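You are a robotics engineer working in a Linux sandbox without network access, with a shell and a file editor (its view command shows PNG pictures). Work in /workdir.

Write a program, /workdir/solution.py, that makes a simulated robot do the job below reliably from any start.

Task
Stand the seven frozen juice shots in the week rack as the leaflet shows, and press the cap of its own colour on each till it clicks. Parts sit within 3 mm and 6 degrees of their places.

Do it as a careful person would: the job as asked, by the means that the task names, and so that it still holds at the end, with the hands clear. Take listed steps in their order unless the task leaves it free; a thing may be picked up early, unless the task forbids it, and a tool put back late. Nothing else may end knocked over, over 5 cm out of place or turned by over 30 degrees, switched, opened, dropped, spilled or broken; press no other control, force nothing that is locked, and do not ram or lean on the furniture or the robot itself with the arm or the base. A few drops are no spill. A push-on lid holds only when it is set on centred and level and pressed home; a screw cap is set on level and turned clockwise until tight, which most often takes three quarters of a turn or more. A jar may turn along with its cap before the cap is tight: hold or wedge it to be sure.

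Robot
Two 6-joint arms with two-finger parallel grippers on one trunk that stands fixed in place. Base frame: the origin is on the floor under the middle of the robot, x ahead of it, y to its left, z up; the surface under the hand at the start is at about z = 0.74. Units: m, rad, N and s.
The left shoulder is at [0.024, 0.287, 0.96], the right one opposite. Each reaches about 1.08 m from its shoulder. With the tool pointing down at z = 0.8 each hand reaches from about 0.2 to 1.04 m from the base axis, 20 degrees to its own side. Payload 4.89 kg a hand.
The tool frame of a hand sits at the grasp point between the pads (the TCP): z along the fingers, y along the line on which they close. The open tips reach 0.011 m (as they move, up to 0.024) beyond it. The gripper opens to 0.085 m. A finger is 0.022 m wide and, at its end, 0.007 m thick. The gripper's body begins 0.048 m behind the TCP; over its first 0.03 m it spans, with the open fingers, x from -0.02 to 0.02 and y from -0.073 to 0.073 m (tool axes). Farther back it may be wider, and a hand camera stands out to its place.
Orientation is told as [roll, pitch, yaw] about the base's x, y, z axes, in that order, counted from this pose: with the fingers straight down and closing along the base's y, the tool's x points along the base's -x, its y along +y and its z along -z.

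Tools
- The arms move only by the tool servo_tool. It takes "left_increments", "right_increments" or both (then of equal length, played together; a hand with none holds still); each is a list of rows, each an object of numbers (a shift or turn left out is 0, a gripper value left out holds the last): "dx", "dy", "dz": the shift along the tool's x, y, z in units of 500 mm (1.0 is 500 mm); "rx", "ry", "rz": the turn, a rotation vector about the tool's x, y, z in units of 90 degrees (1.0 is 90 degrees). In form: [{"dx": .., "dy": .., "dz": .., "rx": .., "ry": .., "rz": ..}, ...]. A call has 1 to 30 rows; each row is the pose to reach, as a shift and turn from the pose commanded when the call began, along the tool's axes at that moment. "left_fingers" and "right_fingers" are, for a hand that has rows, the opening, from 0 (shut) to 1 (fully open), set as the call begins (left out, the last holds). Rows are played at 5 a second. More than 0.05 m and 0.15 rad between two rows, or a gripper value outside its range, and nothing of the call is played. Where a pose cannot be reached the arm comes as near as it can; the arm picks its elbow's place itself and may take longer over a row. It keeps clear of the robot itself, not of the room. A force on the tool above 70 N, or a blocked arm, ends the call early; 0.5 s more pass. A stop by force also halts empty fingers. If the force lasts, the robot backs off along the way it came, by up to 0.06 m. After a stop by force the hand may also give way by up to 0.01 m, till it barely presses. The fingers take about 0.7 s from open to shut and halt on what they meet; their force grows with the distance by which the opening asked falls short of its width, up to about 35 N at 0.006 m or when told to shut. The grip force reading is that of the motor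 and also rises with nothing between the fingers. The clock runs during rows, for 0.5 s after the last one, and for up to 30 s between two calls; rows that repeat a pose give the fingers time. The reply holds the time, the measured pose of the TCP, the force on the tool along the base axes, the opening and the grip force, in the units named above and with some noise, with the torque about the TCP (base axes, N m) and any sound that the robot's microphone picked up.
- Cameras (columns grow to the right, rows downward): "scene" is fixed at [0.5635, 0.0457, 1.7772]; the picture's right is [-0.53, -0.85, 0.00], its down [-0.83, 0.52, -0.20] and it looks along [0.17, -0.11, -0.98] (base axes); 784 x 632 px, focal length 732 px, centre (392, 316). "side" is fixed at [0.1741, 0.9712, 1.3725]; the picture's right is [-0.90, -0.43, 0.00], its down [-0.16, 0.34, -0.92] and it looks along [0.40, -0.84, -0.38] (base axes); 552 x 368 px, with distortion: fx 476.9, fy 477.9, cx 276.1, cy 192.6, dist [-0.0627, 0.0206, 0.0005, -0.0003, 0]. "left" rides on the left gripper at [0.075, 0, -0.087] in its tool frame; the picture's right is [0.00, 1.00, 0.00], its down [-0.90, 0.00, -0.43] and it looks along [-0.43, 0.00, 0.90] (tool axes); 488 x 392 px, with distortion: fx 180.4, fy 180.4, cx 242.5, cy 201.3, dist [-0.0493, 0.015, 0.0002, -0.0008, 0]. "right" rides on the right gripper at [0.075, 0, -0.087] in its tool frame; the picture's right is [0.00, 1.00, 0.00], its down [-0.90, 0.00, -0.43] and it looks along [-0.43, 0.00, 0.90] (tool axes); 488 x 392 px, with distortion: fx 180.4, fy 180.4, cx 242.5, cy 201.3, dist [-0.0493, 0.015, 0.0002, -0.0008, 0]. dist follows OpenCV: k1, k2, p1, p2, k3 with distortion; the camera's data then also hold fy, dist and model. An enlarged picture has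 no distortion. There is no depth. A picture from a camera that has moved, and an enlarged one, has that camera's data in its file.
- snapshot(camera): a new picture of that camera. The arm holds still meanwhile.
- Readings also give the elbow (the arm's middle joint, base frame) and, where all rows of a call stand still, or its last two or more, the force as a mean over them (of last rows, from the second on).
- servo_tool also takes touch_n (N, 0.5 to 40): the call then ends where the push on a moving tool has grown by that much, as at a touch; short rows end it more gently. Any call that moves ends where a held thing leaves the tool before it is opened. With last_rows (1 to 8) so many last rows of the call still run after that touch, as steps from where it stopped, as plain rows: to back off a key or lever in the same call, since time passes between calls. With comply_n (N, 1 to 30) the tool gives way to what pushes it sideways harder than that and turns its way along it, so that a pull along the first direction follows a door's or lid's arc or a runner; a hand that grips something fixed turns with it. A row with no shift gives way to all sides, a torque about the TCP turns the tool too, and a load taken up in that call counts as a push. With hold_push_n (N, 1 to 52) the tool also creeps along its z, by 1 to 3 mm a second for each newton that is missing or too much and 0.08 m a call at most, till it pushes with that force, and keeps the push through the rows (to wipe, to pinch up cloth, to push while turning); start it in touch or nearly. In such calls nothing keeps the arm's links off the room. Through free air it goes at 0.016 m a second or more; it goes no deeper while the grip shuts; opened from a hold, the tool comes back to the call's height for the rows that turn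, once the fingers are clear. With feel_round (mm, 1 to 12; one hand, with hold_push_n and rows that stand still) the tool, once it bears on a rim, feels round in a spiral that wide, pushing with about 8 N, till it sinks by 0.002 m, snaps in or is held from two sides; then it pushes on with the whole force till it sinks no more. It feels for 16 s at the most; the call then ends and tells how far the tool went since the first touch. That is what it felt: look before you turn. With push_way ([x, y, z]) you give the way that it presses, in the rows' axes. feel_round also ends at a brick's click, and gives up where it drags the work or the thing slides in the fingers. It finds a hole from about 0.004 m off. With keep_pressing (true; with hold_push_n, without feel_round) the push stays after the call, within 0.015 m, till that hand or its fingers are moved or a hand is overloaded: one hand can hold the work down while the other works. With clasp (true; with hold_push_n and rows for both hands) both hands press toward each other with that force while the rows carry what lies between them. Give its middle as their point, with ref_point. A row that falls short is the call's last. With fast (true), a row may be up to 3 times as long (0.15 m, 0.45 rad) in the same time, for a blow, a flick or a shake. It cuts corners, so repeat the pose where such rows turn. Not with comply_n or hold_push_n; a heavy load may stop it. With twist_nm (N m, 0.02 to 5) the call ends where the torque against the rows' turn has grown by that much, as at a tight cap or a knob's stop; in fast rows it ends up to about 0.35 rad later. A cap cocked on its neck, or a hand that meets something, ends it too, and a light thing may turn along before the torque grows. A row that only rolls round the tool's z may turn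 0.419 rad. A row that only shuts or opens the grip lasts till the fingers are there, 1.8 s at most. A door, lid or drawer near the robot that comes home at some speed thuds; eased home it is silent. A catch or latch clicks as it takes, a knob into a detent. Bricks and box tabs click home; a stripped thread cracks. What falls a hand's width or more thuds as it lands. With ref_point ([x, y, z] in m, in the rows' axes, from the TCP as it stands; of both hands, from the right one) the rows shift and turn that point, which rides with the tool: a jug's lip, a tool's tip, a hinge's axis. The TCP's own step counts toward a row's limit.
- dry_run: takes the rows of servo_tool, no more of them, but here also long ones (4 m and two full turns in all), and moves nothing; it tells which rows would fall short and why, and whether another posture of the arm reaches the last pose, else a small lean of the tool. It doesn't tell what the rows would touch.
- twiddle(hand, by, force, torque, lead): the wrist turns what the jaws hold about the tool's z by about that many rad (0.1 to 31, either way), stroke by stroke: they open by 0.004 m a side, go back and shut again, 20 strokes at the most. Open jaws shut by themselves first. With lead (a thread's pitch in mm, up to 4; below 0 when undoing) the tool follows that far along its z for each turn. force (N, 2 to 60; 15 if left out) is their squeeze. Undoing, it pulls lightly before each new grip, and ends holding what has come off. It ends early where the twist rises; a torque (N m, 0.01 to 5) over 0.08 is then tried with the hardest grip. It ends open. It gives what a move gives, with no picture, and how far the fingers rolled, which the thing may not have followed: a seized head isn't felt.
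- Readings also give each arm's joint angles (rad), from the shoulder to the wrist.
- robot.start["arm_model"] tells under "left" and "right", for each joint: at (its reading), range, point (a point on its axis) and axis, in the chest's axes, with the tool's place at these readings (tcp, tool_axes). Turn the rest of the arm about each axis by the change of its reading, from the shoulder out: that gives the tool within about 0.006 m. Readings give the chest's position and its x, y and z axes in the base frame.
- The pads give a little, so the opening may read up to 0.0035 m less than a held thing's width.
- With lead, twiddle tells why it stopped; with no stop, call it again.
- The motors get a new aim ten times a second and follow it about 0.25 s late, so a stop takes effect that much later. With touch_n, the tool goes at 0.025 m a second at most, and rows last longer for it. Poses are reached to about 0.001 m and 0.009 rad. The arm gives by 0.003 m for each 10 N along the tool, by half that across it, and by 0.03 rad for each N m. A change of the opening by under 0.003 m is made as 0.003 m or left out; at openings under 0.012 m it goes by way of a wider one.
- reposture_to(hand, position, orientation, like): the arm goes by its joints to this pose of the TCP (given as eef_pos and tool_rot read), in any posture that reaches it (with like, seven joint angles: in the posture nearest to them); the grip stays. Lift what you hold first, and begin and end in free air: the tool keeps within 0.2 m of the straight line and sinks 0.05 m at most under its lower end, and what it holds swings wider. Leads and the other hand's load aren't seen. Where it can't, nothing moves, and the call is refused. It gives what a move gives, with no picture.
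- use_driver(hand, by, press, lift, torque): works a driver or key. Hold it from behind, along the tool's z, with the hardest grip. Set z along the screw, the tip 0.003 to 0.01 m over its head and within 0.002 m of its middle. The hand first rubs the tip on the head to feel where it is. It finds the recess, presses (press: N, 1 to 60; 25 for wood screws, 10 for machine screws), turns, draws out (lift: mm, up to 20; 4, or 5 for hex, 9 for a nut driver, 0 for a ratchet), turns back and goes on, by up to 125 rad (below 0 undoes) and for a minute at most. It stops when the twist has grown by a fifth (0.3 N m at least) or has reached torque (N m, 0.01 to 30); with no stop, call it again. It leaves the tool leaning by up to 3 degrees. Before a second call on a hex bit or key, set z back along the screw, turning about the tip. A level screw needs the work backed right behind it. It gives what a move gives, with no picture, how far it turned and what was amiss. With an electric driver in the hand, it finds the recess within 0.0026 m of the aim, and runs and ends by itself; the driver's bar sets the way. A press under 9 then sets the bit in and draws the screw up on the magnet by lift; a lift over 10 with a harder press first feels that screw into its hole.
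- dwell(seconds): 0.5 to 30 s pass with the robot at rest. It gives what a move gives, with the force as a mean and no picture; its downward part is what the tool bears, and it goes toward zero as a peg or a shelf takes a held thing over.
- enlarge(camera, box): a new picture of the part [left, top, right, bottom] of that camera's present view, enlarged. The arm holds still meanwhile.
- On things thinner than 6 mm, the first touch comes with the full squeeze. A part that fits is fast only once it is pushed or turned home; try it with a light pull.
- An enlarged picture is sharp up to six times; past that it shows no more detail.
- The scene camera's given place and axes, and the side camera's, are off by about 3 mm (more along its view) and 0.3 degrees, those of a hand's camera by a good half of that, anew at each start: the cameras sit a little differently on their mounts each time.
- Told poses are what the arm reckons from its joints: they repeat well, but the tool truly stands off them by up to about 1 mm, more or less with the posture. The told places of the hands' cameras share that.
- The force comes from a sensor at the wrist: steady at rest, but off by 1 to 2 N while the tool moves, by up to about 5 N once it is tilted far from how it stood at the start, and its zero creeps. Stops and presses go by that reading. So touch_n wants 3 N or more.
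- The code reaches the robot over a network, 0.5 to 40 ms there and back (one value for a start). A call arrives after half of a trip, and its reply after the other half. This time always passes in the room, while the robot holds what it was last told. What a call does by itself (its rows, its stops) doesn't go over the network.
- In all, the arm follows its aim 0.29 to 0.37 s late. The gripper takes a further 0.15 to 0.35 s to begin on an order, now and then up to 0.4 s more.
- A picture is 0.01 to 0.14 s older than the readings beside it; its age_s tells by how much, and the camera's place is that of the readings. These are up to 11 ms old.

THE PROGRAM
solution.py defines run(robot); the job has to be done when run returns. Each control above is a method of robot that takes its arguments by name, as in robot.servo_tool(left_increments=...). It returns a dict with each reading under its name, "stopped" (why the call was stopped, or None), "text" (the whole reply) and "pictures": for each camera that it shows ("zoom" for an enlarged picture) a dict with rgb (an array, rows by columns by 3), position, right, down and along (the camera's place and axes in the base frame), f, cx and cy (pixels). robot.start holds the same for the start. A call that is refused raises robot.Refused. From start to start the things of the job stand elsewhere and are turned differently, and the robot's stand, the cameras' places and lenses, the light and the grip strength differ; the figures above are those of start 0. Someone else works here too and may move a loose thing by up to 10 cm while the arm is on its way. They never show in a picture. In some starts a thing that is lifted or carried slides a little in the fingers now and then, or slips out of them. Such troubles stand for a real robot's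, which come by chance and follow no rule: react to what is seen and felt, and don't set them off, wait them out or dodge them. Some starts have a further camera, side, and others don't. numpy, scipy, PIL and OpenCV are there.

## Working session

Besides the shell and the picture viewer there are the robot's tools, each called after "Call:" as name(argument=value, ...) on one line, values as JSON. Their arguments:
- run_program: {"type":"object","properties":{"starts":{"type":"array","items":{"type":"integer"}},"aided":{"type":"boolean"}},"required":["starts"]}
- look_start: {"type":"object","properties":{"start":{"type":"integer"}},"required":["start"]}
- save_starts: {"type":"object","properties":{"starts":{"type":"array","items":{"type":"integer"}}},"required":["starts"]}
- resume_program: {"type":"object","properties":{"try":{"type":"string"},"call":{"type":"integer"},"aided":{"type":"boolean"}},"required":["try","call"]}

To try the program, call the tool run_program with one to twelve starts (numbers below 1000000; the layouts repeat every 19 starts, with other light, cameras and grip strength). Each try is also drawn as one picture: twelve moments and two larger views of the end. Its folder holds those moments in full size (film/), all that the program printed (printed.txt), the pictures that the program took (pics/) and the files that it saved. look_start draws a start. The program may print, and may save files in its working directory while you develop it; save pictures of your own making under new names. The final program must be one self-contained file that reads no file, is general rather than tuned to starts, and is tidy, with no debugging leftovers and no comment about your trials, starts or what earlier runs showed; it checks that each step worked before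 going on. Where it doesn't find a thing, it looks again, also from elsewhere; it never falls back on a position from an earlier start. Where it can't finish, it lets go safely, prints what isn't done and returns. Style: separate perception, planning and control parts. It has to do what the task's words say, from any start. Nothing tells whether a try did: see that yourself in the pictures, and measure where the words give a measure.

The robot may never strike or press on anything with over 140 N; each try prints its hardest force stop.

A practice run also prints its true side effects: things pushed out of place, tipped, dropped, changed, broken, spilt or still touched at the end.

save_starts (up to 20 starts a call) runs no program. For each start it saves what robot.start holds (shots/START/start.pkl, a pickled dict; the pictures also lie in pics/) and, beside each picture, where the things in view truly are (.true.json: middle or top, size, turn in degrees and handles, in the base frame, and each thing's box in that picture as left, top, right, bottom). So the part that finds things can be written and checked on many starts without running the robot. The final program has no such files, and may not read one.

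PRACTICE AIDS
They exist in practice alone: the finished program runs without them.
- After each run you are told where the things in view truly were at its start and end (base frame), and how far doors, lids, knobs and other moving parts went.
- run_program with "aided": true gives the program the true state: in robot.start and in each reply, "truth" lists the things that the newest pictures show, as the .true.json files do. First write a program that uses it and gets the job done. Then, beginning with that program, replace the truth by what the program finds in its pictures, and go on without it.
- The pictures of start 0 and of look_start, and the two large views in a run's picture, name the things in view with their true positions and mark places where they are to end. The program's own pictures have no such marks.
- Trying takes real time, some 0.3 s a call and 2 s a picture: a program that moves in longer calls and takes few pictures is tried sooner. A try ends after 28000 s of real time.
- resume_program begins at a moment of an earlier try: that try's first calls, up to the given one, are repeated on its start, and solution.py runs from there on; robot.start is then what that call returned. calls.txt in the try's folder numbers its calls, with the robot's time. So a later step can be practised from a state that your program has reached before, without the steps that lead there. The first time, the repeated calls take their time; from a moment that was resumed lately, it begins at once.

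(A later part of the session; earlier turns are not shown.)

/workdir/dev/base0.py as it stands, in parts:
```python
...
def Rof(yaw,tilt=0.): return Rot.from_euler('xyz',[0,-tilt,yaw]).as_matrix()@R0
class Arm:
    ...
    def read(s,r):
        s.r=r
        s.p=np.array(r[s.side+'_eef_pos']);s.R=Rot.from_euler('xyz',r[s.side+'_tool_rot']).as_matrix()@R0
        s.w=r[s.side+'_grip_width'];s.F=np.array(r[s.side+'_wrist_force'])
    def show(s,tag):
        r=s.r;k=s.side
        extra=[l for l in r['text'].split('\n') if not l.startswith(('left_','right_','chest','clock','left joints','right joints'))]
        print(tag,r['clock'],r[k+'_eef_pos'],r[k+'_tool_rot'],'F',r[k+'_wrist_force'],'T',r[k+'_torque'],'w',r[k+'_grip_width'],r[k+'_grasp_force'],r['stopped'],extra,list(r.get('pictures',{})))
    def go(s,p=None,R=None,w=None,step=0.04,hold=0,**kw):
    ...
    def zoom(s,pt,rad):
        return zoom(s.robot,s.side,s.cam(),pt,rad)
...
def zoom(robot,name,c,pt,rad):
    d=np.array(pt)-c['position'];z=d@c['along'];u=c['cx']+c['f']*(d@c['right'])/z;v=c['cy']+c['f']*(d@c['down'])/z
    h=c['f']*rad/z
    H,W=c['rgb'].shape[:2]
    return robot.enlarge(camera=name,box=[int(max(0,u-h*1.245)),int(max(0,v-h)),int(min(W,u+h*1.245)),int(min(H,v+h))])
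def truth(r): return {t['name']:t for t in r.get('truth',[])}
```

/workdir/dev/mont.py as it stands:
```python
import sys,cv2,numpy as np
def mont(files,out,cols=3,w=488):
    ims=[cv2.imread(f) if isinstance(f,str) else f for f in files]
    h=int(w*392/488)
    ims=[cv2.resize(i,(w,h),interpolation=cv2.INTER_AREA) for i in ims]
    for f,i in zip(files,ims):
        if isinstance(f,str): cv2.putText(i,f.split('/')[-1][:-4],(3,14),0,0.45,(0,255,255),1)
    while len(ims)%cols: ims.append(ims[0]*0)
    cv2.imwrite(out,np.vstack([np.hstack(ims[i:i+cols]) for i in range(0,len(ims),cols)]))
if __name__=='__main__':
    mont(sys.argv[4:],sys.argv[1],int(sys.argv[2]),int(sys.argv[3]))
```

View /workdir/v/a.png

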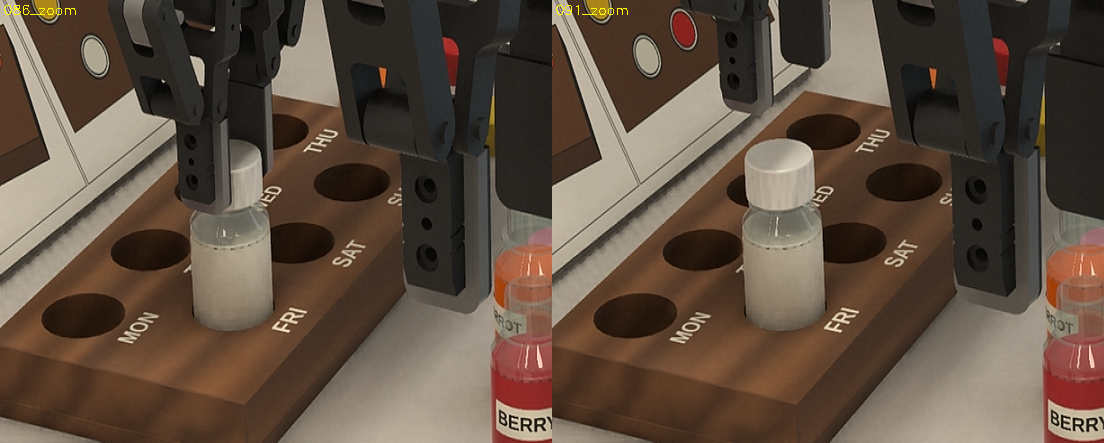

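```bash
cd /workdir; cat >> dev/base0.py <<'EOF'
def resume(robot,side):
    A=Arm.__new__(Arm);A.robot=robot;A.side=side;A.read(robot.dwell(seconds=0.5));return A
def rel(A,dx=0,dy=0,dz=0,n=1,hold=0,quiet=False,**kw):
    d=A.R.T@np.array([dx,dy,dz])*2
    rows=[dict(dx=d[0]*(i+1)/n,dy=d[1]*(i+1)/n,dz=d[2]*(i+1)/n) for i in range(n)]
    rows+=rows[-1:]*hold
    A.read(A.robot.servo_tool(**{A.side+'_increments':rows},**kw));k=A.side
    if not quiet: print(np.round((dx,dy,dz),4),A.r[k+'_eef_pos'],A.r[k+'_tool_rot'],A.r[k+'_wrist_force'],A.r[k+'_torque'],A.r[k+'_grip_width'],A.r['clock'],(A.r['stopped'] or '')[:60],[l for l in A.r['text'].split('\n') if not l.startswith(('left','right','chest','clock','stopped'))])
def tr(robot,cam,*names):
    T=truth(robot.snapshot(camera=cam));print('   ',[(T[k]['centre'],T[k]['tilt'],T[k]['yaw']) if k in T else None for k in names])
EOF
cat dev/base0.py > solution.py; cat >> solution.py <<'EOF'
def run(robot):
    A=resume(robot,'right')
    rel(A,dx=0.0009,dz=-0.008)
    for off in (0.001,0.002,0.003,-0.002):
        print('offset',off)
        rel(A,dx=off)
        z=A.p[2]
        rel(A,dz=-0.024,n=8,touch_n=4)
        if A.p[2]>0.847:
            rel(A,dz=-0.006,n=3,hold=3)
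            tr(robot,'right','white bottle cap','coconut shot bottle')
            rel(A,dz=0.006)
        if A.p[2]>0.847:
            rel(A,hold=3,hold_push_n=8,feel_round=4)
        tr(robot,'right','white bottle cap','coconut shot bottle')
        A.go([A.p[0],A.p[1],0.862]);A.go([0.8256,-0.025,0.862]);A.show('back')
        tr(robot,'right','white bottle cap','coconut shot bottle')
EOF
```

```text
(no output)
```

Call:
resume_program(try="003_start0", call=39, aided=true)

```text
start 0: the program ran to its end; ended at 81 s after 34 calls; force stops 0; side effects: shot coconut cap is still touched; picture: runs/005_start0/film.png
truly, at the start (base frame, m): week rack middle [0.853, -0.083, 0.755], turned -86.0 degrees; ginger shot bottle middle [0.871, 0.202, 0.781], turned -126.0 degrees; kale shot bottle middle [0.556, 0.098, 0.781], turned -90.0 degrees; beet shot bottle middle [0.809, 0.238, 0.781], turned 179.0 degrees; carrot shot bottle middle [0.697, -0.068, 0.781], turned 145.0 degrees; coconut shot bottle middle [0.744, 0.137, 0.781], turned 68.0 degrees; berry shot bottle middle [0.666, -0.004, 0.781], turned -162.0 degrees; melon shot bottle middle [0.918, 0.114, 0.781], turned -171.0 degrees; yellow bottle cap middle [0.819, -0.267, 0.748], turned 35.0 degrees; green bottle cap middle [0.612, -0.176, 0.748], turned 57.0 degrees; purple bottle cap middle [0.733, -0.259, 0.748], turned -4.0 degrees; orange bottle cap middle [0.898, -0.272, 0.748], turned -6.0 degrees; white bottle cap middle [0.538, -0.17, 0.748], turned 129.0 degrees; red bottle cap middle [0.871, -0.327, 0.748], turned -95.0 degrees; pink bottle cap middle [0.733, -0.163, 0.748], turned -74.0 degrees; hopper middle [0.715, 0.39, 0.766], turned -90.0 degrees
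truly, at the end (base frame, m): week rack middle [0.853, -0.083, 0.755], turned -86.0 degrees; ginger shot bottle middle [0.871, 0.202, 0.781], turned -126.0 degrees; kale shot bottle middle [0.556, 0.098, 0.781], turned -90.0 degrees; beet shot bottle middle [0.809, 0.238, 0.781], turned 179.0 degrees; carrot shot bottle middle [0.697, -0.068, 0.781], turned 145.0 degrees; coconut shot bottle middle [0.826, -0.025, 0.789], turned 69.0 degrees; berry shot bottle middle [0.666, -0.004, 0.781], turned -162.0 degrees; melon shot bottle middle [0.918, 0.114, 0.781], turned -171.0 degrees; yellow bottle cap middle [0.819, -0.267, 0.748], turned 35.0 degrees; green bottle cap middle [0.612, -0.176, 0.748], turned 57.0 degrees; purple bottle cap middle [0.733, -0.259, 0.748], turned -4.0 degrees; orange bottle cap middle [0.898, -0.272, 0.748], turned -6.0 degrees; white bottle cap middle [0.826, -0.025, 0.846], turned 129.0 degrees; red bottle cap middle [0.871, -0.327, 0.748], turned -95.0 degrees; pink bottle cap middle [0.733, -0.163, 0.748], turned -74.0 degrees; leaflet middle [1.064, -0.07, 0.873], turned -90.0 degrees
9], 1, 68.0)]
back 52.3 [0.826, -0.0252, 0.8625] [0.0, 0.007, 0.0] F [0.6, -0.3, -0.1] T [0.03, 0.07, -0.01] w 0.0293 35.1 None [] []
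    [([0.826, -0.025, 0.844], 1, 129.0), ([0.826, -0.025, 0.789], 0, 68.0)]
offset 0.003
[0.003 0.    0.   ] [0.8283, -0.0254, 0.8624] [0.0, 0.007, 0.0] [-0.2, -0.7, -0.2] [0.09, -0.04, -0.01] 0.0293 53.3  []
[ 0.     0.    -0.024] [0.8286, -0.0248, 0.8556] [0.0, 0.007, 0.0] [-0.2, -0.9, 0.8] [0.11, -0.02, 0.0] 0.0293 54.7 stopped in row 5 (right hand): the force on the tool changed []
[ 0.     0.    -0.006] [0.8287, -0.0246, 0.8555] [0.0, 0.007, 0.0] [-1.6, -1.2, 10.8] [0.04, 0.1, 0.01] 0.0293 56.6  []
    [([0.829, -0.024, 0.838], 1, 129.0), ([0.826, -0.024, 0.789], 0, 68.0)]
[0.    0.    0.006] [0.8281, -0.0252, 0.8556] [0.0, 0.007, 0.0] [-0.3, -0.2, 0.9] [0.08, -0.04, 0.01] 0.0293 57.5  []
[0 0 0] [0.8273, -0.027, 0.8444] [0.01, 0.003, 0.002] [-0.4, 0.5, 1.7] [0.05, -0.01, 0.02] 0.0293 64.5 stopped in row 4 (right hand): it sank and bears again, or i ['the right tool went since the first touch: [-0.001, -0.0019, -0.011]']
    [([0.827, -0.027, 0.827], 1, 129.0), ([0.826, -0.025, 0.789], 2, 69.0)]
back 66.3 [0.8255, -0.0246, 0.8625] [0.009, 0.002, 0.0] F [0.4, -1.0, -0.3] T [0.15, 0.04, -0.01] w 0.0293 35.0 None [] []
    [([0.825, -0.024, 0.845], 0, 129.0), ([0.826, -0.024, 0.789], 0, 69.0)]
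offset -0.002
[-0.002  0.     0.   ] [0.8242, -0.0249, 0.8627] [0.009, 0.002, 0.002] [0.3, -0.5, 0.2] [0.06, 0.04, -0.02] 0.0293 67.3  []
[ 0.     0.    -0.024] [0.8244, -0.0247, 0.8538] [0.009, 0.002, 0.002] [-0.3, -0.1, 1.2] [0.0, -0.03, 0.0] 0.0293 68.9 stopped in row 5 (right hand): the force on the tool changed []
[ 0.     0.    -0.006] [0.8249, -0.0243, 0.8537] [0.01, -0.005, 0.0] [-0.3, -0.3, 10.2] [0.01, -0.1, 0.01] 0.0293 70.8  []
    [([0.825, -0.024, 0.838], 1, 129.0), ([0.826, -0.024, 0.789], 1, 69.0)]
[0.    0.    0.006] [0.8242, -0.0246, 0.8538] [0.009, 0.002, 0.002] [0.6, -0.3, 1.0] [0.05, 0.0, 0.0] 0.0293 71.7  []
[0 0 0] [0.826, -0.0258, 0.8422] [0.014, 0.003, 0.002] [-0.1, -0.3, 1.8] [0.11, -0.05, 0.0] 0.0293 79.0 stopped in row 4 (right hand): it sank and bears again, or i ['the right tool went since the first touch: [0.0014, -0.0011, -0.0114]']
    [([0.826, -0.026, 0.826], 1, 129.0), ([0.826, -0.025, 0.789], 1, 69.0)]
back 80.9 [0.8263, -0.0249, 0.8622] [0.012, 0.004, 0.002] F [0.1, -0.4, -0.2] T [0.05, 0.0, 0.0] w 0.0293 34.8 None [] []
    [([0.826, -0.025, 0.846], 1, 129.0), ([0.826, -0.025, 0.789], 1, 69.0)]
```

```bash
cd /workdir; cat runs/005_start0/printed.txt | cut -c1-420; head -18 runs/003_start0/calls.txt | tr '\n' ';'
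```

```text
[ 0.0009  0.     -0.008 ] [0.8258, -0.0256, 0.8614] [0.002, -0.002, 0.0] [-0.2, -0.7, 0.3] [0.08, -0.04, 0.01] 0.0293 42.2  []
offset 0.001
[0.001 0.    0.   ] [0.8268, -0.0253, 0.8614] [0.002, -0.002, 0.0] [-0.1, -0.3, 0.6] [0.03, -0.03, 0.01] 0.0293 43.1  []
[ 0.     0.    -0.024] [0.8264, -0.025, 0.8443] [0.003, -0.002, 0.0] [-0.7, 0.1, 1.2] [0.06, -0.07, 0.0] 0.0293 45.4 stopped in row 8 (right hand): the force on the tool changed []
    [([0.826, -0.025, 0.826], 0, 129.0), ([0.826, -0.025, 0.789], 0, 68.0)]
back 47.3 [0.8253, -0.0253, 0.8622] [0.0, 0.007, 0.0] F [-0.3, -0.6, 0.1] T [0.08, -0.06, 0.01] w 0.0293 34.7 None [] []
    [([0.825, -0.025, 0.844], 1, 129.0), ([0.826, -0.025, 0.789], 0, 68.0)]
offset 0.002
[0.002 0.    0.   ] [0.8279, -0.0253, 0.8626] [0.0, 0.007, 0.0] [0.1, -0.7, 0.0] [0.09, 0.02, 0.0] 0.0293 48.3  []
[ 0.     0.    -0.024] [0.8275, -0.0253, 0.8444] [0.0, 0.007, 0.0] [-0.7, -0.3, 0.7] [0.08, -0.04, 0.01] 0.0293 50.5 stopped in row 8 (right hand): the force on the tool changed []
    [([0.827, -0.025, 0.826], 1, 129.0), ([0.826, -0.025, 0.789], 1, 68.0)]
back 52.3 [0.826, -0.0252, 0.8625] [0.0, 0.007, 0.0] F [0.6, -0.3, -0.1] T [0.03, 0.07, -0.01] w 0.0293 35.1 None [] []
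    [([0.826, -0.025, 0.844], 1, 129.0), ([0.826, -0.025, 0.789], 0, 68.0)]
offset 0.003
[0.003 0.    0.   ] [0.8283, -0.0254, 0.8624] [0.0, 0.007, 0.0] [-0.2, -0.7, -0.2] [0.09, -0.04, -0.01] 0.0293 53.3  []
[ 0.     0.    -0.024] [0.8286, -0.0248, 0.8556] [0.0, 0.007, 0.0] [-0.2, -0.9, 0.8] [0.11, -0.02, 0.0] 0.0293 54.7 stopped in row 5 (right hand): the force on the tool changed []
[ 0.     0.    -0.006] [0.8287, -0.0246, 0.8555] [0.0, 0.007, 0.0] [-1.6, -1.2, 10.8] [0.04, 0.1, 0.01] 0.0293 56.6  []
    [([0.829, -0.024, 0.838], 1, 129.0), ([0.826, -0.024, 0.789], 0, 68.0)]
[0.    0.    0.006] [0.8281, -0.0252, 0.8556] [0.0, 0.007, 0.0] [-0.3, -0.2, 0.9] [0.08, -0.04, 0.01] 0.0293 57.5  []
[0 0 0] [0.8273, -0.027, 0.8444] [0.01, 0.003, 0.002] [-0.4, 0.5, 1.7] [0.05, -0.01, 0.02] 0.0293 64.5 stopped in row 4 (right hand): it sank and bears again, or i ['the right tool went since the first touch: [-0.001, -0.0019, -0.011]']
    [([0.827, -0.027, 0.827], 1, 129.0), ([0.826, -0.025, 0.789], 2, 69.0)]
back 66.3 [0.8255, -0.0246, 0.8625] [0.009, 0.002, 0.0] F [0.4, -1.0, -0.3] T [0.15, 0.04, -0.01] w 0.0293 35.0 None [] []
    [([0.825, -0.024, 0.845], 0, 129.0), ([0.826, -0.024, 0.789], 0, 69.0)]
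offset -0.002
[-0.002  0.     0.   ] [0.8242, -0.0249, 0.8627] [0.009, 0.002, 0.002] [0.3, -0.5, 0.2] [0.06, 0.04, -0.02] 0.0293 67.3  []
[ 0.     0.    -0.024] [0.8244, -0.0247, 0.8538] [0.009, 0.002, 0.002] [-0.3, -0.1, 1.2] [0.0, -0.03, 0.0] 0.0293 68.9 stopped in row 5 (right hand): the force on the tool changed []
[ 0.     0.    -0.006] [0.8249, -0.0243, 0.8537] [0.01, -0.005, 0.0] [-0.3, -0.3, 10.2] [0.01, -0.1, 0.01] 0.0293 70.8  []
    [([0.825, -0.024, 0.838], 1, 129.0), ([0.826, -0.024, 0.789], 1, 69.0)]
[0.    0.    0.006] [0.8242, -0.0246, 0.8538] [0.009, 0.002, 0.002] [0.6, -0.3, 1.0] [0.05, 0.0, 0.0] 0.0293 71.7  []
[0 0 0] [0.826, -0.0258, 0.8422] [0.014, 0.003, 0.002] [-0.1, -0.3, 1.8] [0.11, -0.05, 0.0] 0.0293 79.0 stopped in row 4 (right hand): it sank and bears again, or i ['the right tool went since the first touch: [0.0014, -0.0011, -0.0114]']
    [([0.826, -0.026, 0.826], 1, 129.0), ([0.826, -0.025, 0.789], 1, 69.0)]
back 80.9 [0.8263, -0.0249, 0.8622] [0.012, 0.004, 0.002] F [0.1, -0.4, -0.2] T [0.05, 0.0, 0.0] w 0.0293 34.8 None [] []
    [([0.826, -0.025, 0.846], 1, 129.0), ([0.826, -0.025, 0.789], 1, 69.0)]
1 2.2 s servo_tool;2 4.1 s servo_tool;3 5.2 s servo_tool;4 6.1 s servo_tool;5 6.1 s snapshot;6 6.2 s enlarge;7 7.5 s servo_tool;8 9.8 s servo_tool;9 9.8 s snapshot;10 9.8 s enlarge;11 9.9 s enlarge;12 11.2 s servo_tool;13 12.2 s dwell;14 13.9 s servo_tool;15 15.0 s servo_tool;16 15.9 s servo_tool;17 16.0 s snapshot;18 16.0 s enlarge;
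```

```bash
cd /workdir; cat dev/base0.py > solution.py; cat >> solution.py <<'EOF'
def run(robot):
    A=resume(robot,'left')
    A.go([0.8252,-0.0249,0.848],Rof(0))
    for off in (0.0014,0.0022,0.003,-0.0015,-0.0025):
        print('offset',off)
        rel(A,dx=off)
        rel(A,dz=-0.033,n=8,touch_n=4)
        if A.p[2]>0.825:
            rel(A,dz=-0.004,n=2,hold=2)
            tr(robot,'left','coconut shot bottle','week rack')
            if A.p[2]>0.835: rel(A,dz=0.004)
        if A.p[2]>0.835:
            rel(A,hold=3,hold_push_n=8,feel_round=4)
        tr(robot,'left','coconut shot bottle','week rack')
        A.go([A.p[0],A.p[1],0.848]);A.go([0.8252,-0.0249,0.848],Rof(0));A.show('back')
    # show bottle and gripper to the side camera
    A.go([0.8252,-0.0249,0.95],Rof(0))
    side=robot.start['pictures'].get('side') or robot.snapshot(camera='side')['pictures']['side']
    p=np.array([0.45,0.45,1.15])
    az=math.atan2(0.45-0.9712,0.45-0.1741)
    A.go(p,Rof(az));A.show('show')
    tr(robot,'side','coconut shot bottle')
    zoom(robot,'side',side,p+[0,0,0.06],0.16)
    zoom(robot,'side',side,p+[0,0,-0.01],0.07)
    A.go(p,Rof(az+np.pi/2));A.show('show')
    tr(robot,'side','coconut shot bottle')
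    zoom(robot,'side',side,p+[0,0,0.06],0.16)
    zoom(robot,'side',side,p+[0,0,-0.01],0.07)
EOF
```

```text
(no output)
```

Call:
resume_program(try="003_start0", call=18, aided=true)

```text
start 0: the program ran to its end; ended at 117 s after 53 calls; force stops 0; side effects: shot coconut is still touched; picture: runs/006_start0/film.png
truly, at the start (base frame, m): week rack middle [0.853, -0.083, 0.755], turned -86.0 degrees; ginger shot bottle middle [0.871, 0.202, 0.781], turned -126.0 degrees; kale shot bottle middle [0.556, 0.098, 0.781], turned -90.0 degrees; beet shot bottle middle [0.809, 0.238, 0.781], turned 179.0 degrees; carrot shot bottle middle [0.697, -0.068, 0.781], turned 145.0 degrees; coconut shot bottle middle [0.744, 0.137, 0.781], turned 68.0 degrees; berry shot bottle middle [0.666, -0.004, 0.781], turned -162.0 degrees; melon shot bottle middle [0.918, 0.114, 0.781], turned -171.0 degrees; yellow bottle cap middle [0.819, -0.267, 0.748], turned 35.0 degrees; green bottle cap middle [0.612, -0.176, 0.748], turned 57.0 degrees; purple bottle cap middle [0.733, -0.259, 0.748], turned -4.0 degrees; orange bottle cap middle [0.898, -0.272, 0.748], turned -6.0 degrees; white bottle cap middle [0.538, -0.17, 0.748], turned 129.0 degrees; red bottle cap middle [0.871, -0.327, 0.748], turned -95.0 degrees; pink bottle cap middle [0.733, -0.163, 0.748], turned -74.0 degrees; hopper middle [0.715, 0.39, 0.766], turned -90.0 degrees
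truly, at the end (base frame, m): week rack middle [0.849, -0.083, 0.755], turned -88.0 degrees; ginger shot bottle middle [0.871, 0.202, 0.781], turned -126.0 degrees; kale shot bottle middle [0.556, 0.098, 0.781], turned -90.0 degrees; beet shot bottle middle [0.809, 0.238, 0.781], turned 179.0 degrees; carrot shot bottle middle [0.697, -0.068, 0.781], turned 145.0 degrees; coconut shot bottle middle [0.45, 0.45, 1.119], turned 101.0 degrees; berry shot bottle middle [0.666, -0.004, 0.781], turned -162.0 degrees; melon shot bottle middle [0.918, 0.114, 0.781], turned -171.0 degrees; yellow bottle cap middle [0.819, -0.267, 0.748], turned 35.0 degrees; green bottle cap middle [0.612, -0.176, 0.748], turned 57.0 degrees; purple bottle cap middle [0.733, -0.259, 0.748], turned -4.0 degrees; orange bottle cap middle [0.898, -0.272, 0.748], turned -6.0 degrees; white bottle cap middle [0.538, -0.17, 0.748], turned 129.0 degrees; red bottle cap middle [0.871, -0.327, 0.748], turned -95.0 degrees; pink bottle cap middle [0.733, -0.163, 0.748], turned -74.0 degrees
 0.0, -1.4] T [-0.01, -0.05, -0.01] w 0.0348 35.1 None [] []
offset -0.0015
[-0.0015  0.      0.    ] [0.8236, -0.0254, 0.8482] [0.004, 0.0, 0.002] [-0.6, -0.3, -1.2] [0.03, -0.11, 0.0] 0.0348 74.2  []
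[ 0.     0.    -0.033] [0.8242, -0.0256, 0.8403] [0.005, -0.003, 0.002] [1.2, -0.2, 0.0] [0.07, -0.16, 0.0] 0.0348 75.7 stopped in row 5 (left hand): the force on the tool changed  []
[ 0.     0.    -0.004] [0.8241, -0.0253, 0.8401] [0.002, -0.005, 0.002] [2.4, -0.8, 4.5] [0.0, -0.16, 0.01] 0.0348 77.2  []
    [([0.825, -0.025, 0.809], 0, 73.0), ([0.854, -0.083, 0.755], 0, -88.0)]
[0.    0.    0.004] [0.8238, -0.0248, 0.841] [0.004, -0.002, 0.002] [0.3, -0.4, -0.8] [0.0, -0.13, 0.01] 0.0348 78.1  []
[0 0 0] [0.8245, -0.0254, 0.8202] [0.002, 0.009, 0.001] [-0.7, 0.3, 0.8] [-0.08, -0.1, 0.02] 0.0348 81.4 stopped in row 4 (left hand): it sank and bears again, or is ['the left tool went since the first touch: [-0.0003, -0.0005, -0.019]']
    [([0.825, -0.025, 0.789], 0, 73.0), ([0.852, -0.083, 0.755], 0, -88.0)]
back 83.3 [0.8251, -0.0245, 0.8476] [-0.003, 0.002, 0.002] F [0.1, -0.4, -1.6] T [0.04, 0.0, -0.01] w 0.0348 35.1 None [] []
offset -0.0025
[-0.0025  0.      0.    ] [0.8225, -0.0252, 0.8476] [-0.003, 0.002, 0.002] [-0.2, -0.5, -1.4] [0.07, -0.04, -0.01] 0.0348 84.2  []
[ 0.     0.    -0.033] [0.823, -0.0251, 0.839] [-0.003, 0.002, 0.0] [0.4, -0.5, -1.1] [0.04, 0.01, -0.01] 0.0348 85.6 stopped in row 5 (left hand): the force on the tool changed  []
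[ 0.     0.    -0.004] [0.8228, -0.0251, 0.8359] [-0.003, 0.002, 0.002] [-0.3, -0.2, -0.8] [0.03, -0.07, 0.0] 0.0348 87.2  []
    [([0.824, -0.025, 0.805], 0, 73.0), ([0.851, -0.083, 0.755], 0, -87.0)]
[0.    0.    0.004] [0.823, -0.025, 0.8396] [-0.003, 0.002, 0.002] [-0.1, 0.0, -1.8] [0.0, -0.01, -0.01] 0.0348 88.1  []
[0 0 0] [0.8228, -0.0252, 0.82] [0.006, 0.0, -0.009] [-4.5, 2.0, 6.0] [0.14, 0.06, 0.0] 0.0348 106.8  ['the left tool went since the first touch: [0.0003, -0.0001, 0.0001]']
    [([0.824, -0.024, 0.789], 0, 73.0), ([0.849, -0.083, 0.755], 0, -88.0)]
back 108.7 [0.8258, -0.0245, 0.8484] [-0.007, -0.002, 0.0] F [0.5, -0.6, -1.2] T [0.06, 0.05, -0.02] w 0.0348 34.6 None [] []
show 114.0 [0.4497, 0.4488, 1.1515] [0.005, 0.006, -1.086] F [0.2, -0.9, -1.2] T [0.11, 0.01, -0.01] w 0.0348 34.6 None [] []
    [([0.45, 0.448, 1.121], 1, 11.0)]
show 117.2 [0.4498, 0.4501, 1.1499] [-0.003, 0.0, 0.487] F [-0.1, -0.5, -1.4] T [0.05, -0.02, 0.0] w 0.0348 34.8 None [] []
    [([0.45, 0.45, 1.119], 0, 101.0)]
```

```bash
cd /workdir; head -32 runs/006_start0/printed.txt | cut -c1-170; python3 -c "
import cv2,glob,numpy as np
f=sorted(glob.glob('runs/006_start0/pics/*zoom.png'))[-4:];print(f)
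a=[cv2.resize(cv2.imread(i),None,fx=1.5,fy=1.5,interpolation=cv2.INTER_CUBIC) for i in f]
a=[(255*(i/255.)**0.6).astype(np.uint8) for i in a]
cv2.imwrite('v/a.png',np.vstack([np.hstack(a[:2]),np.hstack(a[2:])]))"
```

```text
offset 0.0014
[0.0014 0.     0.    ] [0.8266, -0.0247, 0.8487] [0.0, 0.0, 0.0] [-0.8, -0.4, -0.6] [0.05, -0.13, 0.0] 0.0348 18.8  []
[ 0.     0.    -0.033] [0.8264, -0.0245, 0.8386] [0.0, 0.002, 0.0] [-0.7, -0.4, -0.8] [0.03, -0.12, -0.02] 0.0348 20.3 stopped in row 5 (left hand): the force on the tool
[ 0.     0.    -0.004] [0.8266, -0.0251, 0.8353] [0.0, 0.002, 0.0] [-0.6, -0.7, -0.4] [0.08, 0.02, 0.0] 0.0348 21.8  []
    [([0.827, -0.025, 0.804], 0, 68.0), ([0.854, -0.083, 0.755], 0, -86.0)]
[0.    0.    0.004] [0.8265, -0.0247, 0.8391] [0.0, 0.0, 0.0] [0.3, -0.4, -0.7] [0.04, 0.03, -0.02] 0.0348 22.7  []
[0 0 0] [0.8267, -0.0247, 0.8198] [0.0, -0.004, -0.01] [0.4, -1.1, 7.2] [0.01, -0.04, -0.01] 0.0348 41.2  ['the left tool went since the first touch: [0.0, 0.0003, 0.0]']
    [([0.827, -0.024, 0.789], 0, 68.0), ([0.854, -0.084, 0.755], 0, -87.0)]
back 43.1 [0.8255, -0.0249, 0.8482] [0.0, -0.003, -0.002] F [-0.1, -0.1, -0.9] T [0.0, -0.01, 0.0] w 0.0348 35.2 None [] []
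offset 0.0022
[0.0022 0.     0.    ] [0.8269, -0.0249, 0.8483] [0.0, -0.003, -0.002] [0.2, 0.1, -1.5] [-0.03, 0.02, 0.0] 0.0348 44.0  []
[ 0.     0.    -0.033] [0.8273, -0.0251, 0.8202] [0.0, -0.003, -0.002] [-0.1, -0.2, 0.3] [0.02, 0.0, 0.02] 0.0348 46.4 stopped in row 8 (left hand): the force on the tool
    [([0.828, -0.025, 0.789], 0, 73.0), ([0.854, -0.084, 0.755], 0, -87.0)]
back 48.2 [0.8256, -0.0253, 0.8483] [0.005, 0.005, 0.007] F [0.0, 0.1, -1.1] T [-0.03, -0.01, 0.0] w 0.0348 34.8 None [] []
offset 0.003
[0.003 0.    0.   ] [0.8283, -0.0248, 0.8479] [0.003, 0.005, 0.007] [-0.5, 0.5, -1.3] [-0.08, -0.07, 0.01] 0.0348 49.1  []
[ 0.     0.    -0.033] [0.8283, -0.0249, 0.839] [0.003, 0.007, 0.007] [-1.2, -0.7, -0.9] [-0.07, 0.01, 0.01] 0.0348 50.5 stopped in row 4 (left hand): the force on the to
[ 0.     0.    -0.004] [0.8281, -0.025, 0.8358] [0.003, 0.005, 0.007] [-0.1, -0.4, -0.3] [-0.03, 0.04, 0.02] 0.0348 52.0  []
    [([0.829, -0.024, 0.805], 1, 73.0), ([0.854, -0.084, 0.755], 0, -87.0)]
[0.    0.    0.004] [0.8282, -0.0252, 0.8397] [0.005, 0.005, 0.007] [-0.7, -0.1, -1.3] [-0.01, -0.11, -0.01] 0.0348 52.9  []
[0 0 0] [0.8285, -0.0251, 0.8202] [0.004, -0.002, -0.007] [1.2, 1.3, 7.2] [-0.03, -0.17, 0.01] 0.0348 71.5  ['the left tool went since the first touch: [0.0003, -0.0001, 
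    [([0.829, -0.024, 0.789], 0, 73.0), ([0.854, -0.083, 0.755], 0, -88.0)]
back 73.3 [0.8249, -0.025, 0.8481] [0.004, 0.0, 0.002] F [-0.3, 0.0, -1.4] T [-0.01, -0.05, -0.01] w 0.0348 35.1 None [] []
offset -0.0015
[-0.0015  0.      0.    ] [0.8236, -0.0254, 0.8482] [0.004, 0.0, 0.002] [-0.6, -0.3, -1.2] [0.03, -0.11, 0.0] 0.0348 74.2  []
[ 0.     0.    -0.033] [0.8242, -0.0256, 0.8403] [0.005, -0.003, 0.002] [1.2, -0.2, 0.0] [0.07, -0.16, 0.0] 0.0348 75.7 stopped in row 5 (left hand): the force on the too
[ 0.     0.    -0.004] [0.8241, -0.0253, 0.8401] [0.002, -0.005, 0.002] [2.4, -0.8, 4.5] [0.0, -0.16, 0.01] 0.0348 77.2  []
    [([0.825, -0.025, 0.809], 0, 73.0), ([0.854, -0.083, 0.755], 0, -88.0)]
[0.    0.    0.004] [0.8238, -0.0248, 0.841] [0.004, -0.002, 0.002] [0.3, -0.4, -0.8] [0.0, -0.13, 0.01] 0.0348 78.1  []
[0 0 0] [0.8245, -0.0254, 0.8202] [0.002, 0.009, 0.001] [-0.7, 0.3, 0.8] [-0.08, -0.1, 0.02] 0.0348 81.4 stopped in row 4 (left hand): it sank and bears again, or is ['th
    [([0.825, -0.025, 0.789], 0, 73.0), ([0.852, -0.083, 0.755], 0, -88.0)]
back 83.3 [0.8251, -0.0245, 0.8476] [-0.003, 0.002, 0.002] F [0.1, -0.4, -1.6] T [0.04, 0.0, -0.01] w 0.0348 35.1 None [] []
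['runs/006_start0/pics/080_zoom.png', 'runs/006_start0/pics/081_zoom.png', 'runs/006_start0/pics/084_zoom.png', 'runs/006_start0/pics/085_zoom.png']
```

View /workdir/v/a.png

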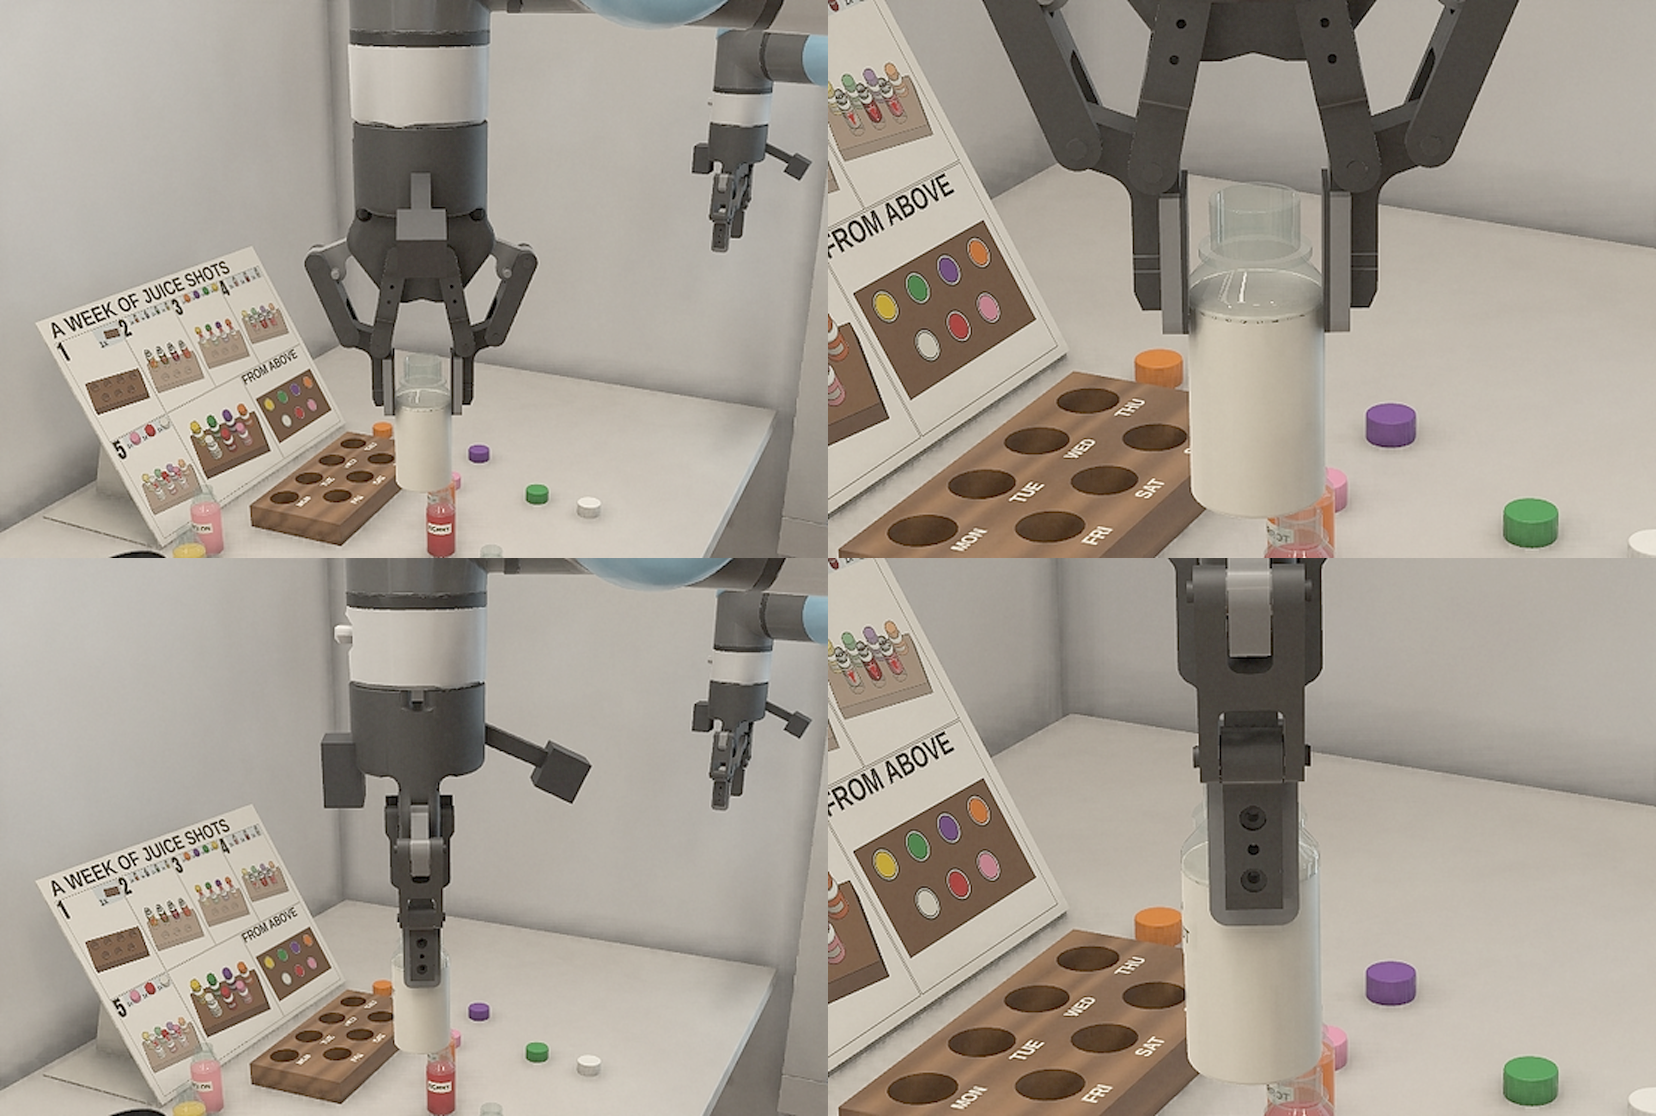

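```bash
cd /workdir; cat > dev/meas.py <<'EOF'
import cv2,json,numpy as np,pickle
def cam(f): return {k:(np.array(v) if isinstance(v,list) else v) for k,v in json.load(open(f)).items()}
def ray(c,u,v): return c['along']+(u-c['cx'])/c['f']*c['right']+(v-c['cy'])/c['f']*c['down']
def back(c,u,v,val,ax=2):
    r=ray(c,u,v);return c['position']+r*(val-c['position'][ax])/r[ax]
c=cam('runs/002_start0/pics/001_zoom.json')
bl=back(c,272,1176-632,0.742);br=back(c,765,886-632,0.742);print(bl,br)
tl=back(c,8,829-632,bl[1],1);print(tl,np.linalg.norm(tl-bl),np.degrees(np.arctan2(tl[2]-bl[2],tl[0]-bl[0])))
up=(tl-bl)/np.linalg.norm(tl-bl);n=np.cross([0,-1,0],up)
c=cam('runs/002_start0/pics/003_zoom.json');o=(bl+br)/2
for u,v in [(1168,300),(1476,124),(1519,271),(1227,440),(1224,308),(1298,266),(1371,223),(1443,181),(1287,353),(1358,311),(1429,270),(1202,312),(1246,304)]:
    r=ray(c,u-784,v);p=c['position']+r*((o-c['position'])@n)/(r@n);print(np.round([-(p-o)[1],(p-o)@up],4))
for s,pts in [(3,[(720,675-632),(742,1110-632),(0,673-632)]),(5,[(673,30),(760,480)]),(13,[(728,63),(0,63),(0,578)]),(15,[(668,793-632),(632,1184-632),(65,680-632)]),(1,[(783,228),(700,588),(83,110),(130,170),(90,58)])]:
    c=cam(f'shots/{s}/pics/000_scene.json');print(s,[np.round(back(c,u,v,0.74)[:2],3).tolist() for u,v in pts])
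EOF
python3 dev/meas.py; python3 dev/mont.py v/a.png 3 552 shots/{1,5,11,15,6,13}/pics/000_side.png
```

```text
[0.96857734 0.13826144 0.742     ] [ 0.96975918 -0.27923257  0.742     ]
[1.09673221 0.13826144 1.03700924] 0.3216428474514144 66.51940631582777
[0.0529 0.1093]
[0.1883 0.1091]
[0.191  0.0331]
[0.0544 0.0335]
[0.0719 0.0926]
[0.1046 0.0924]
[0.1373 0.0928]
[0.1697 0.093 ]
[0.0892 0.0572]
[0.1219 0.0576]
[0.1546 0.0576]
[0.0633 0.0962]
[0.0804 0.0889]
3 [[1.175, -0.681], [0.378, -0.664], [1.178, 0.672]]
5 [[1.079, -0.63], [0.311, -0.573]]
13 [[1.132, -0.583], [1.132, 0.617], [0.333, 0.479]]
15 [[1.062, -0.597], [0.24, -0.632], [1.034, 0.793]]
1 [[1.127, -0.546], [0.434, -0.581], [0.84, 0.84], [0.759, 0.692], [0.95, 0.881]]
```

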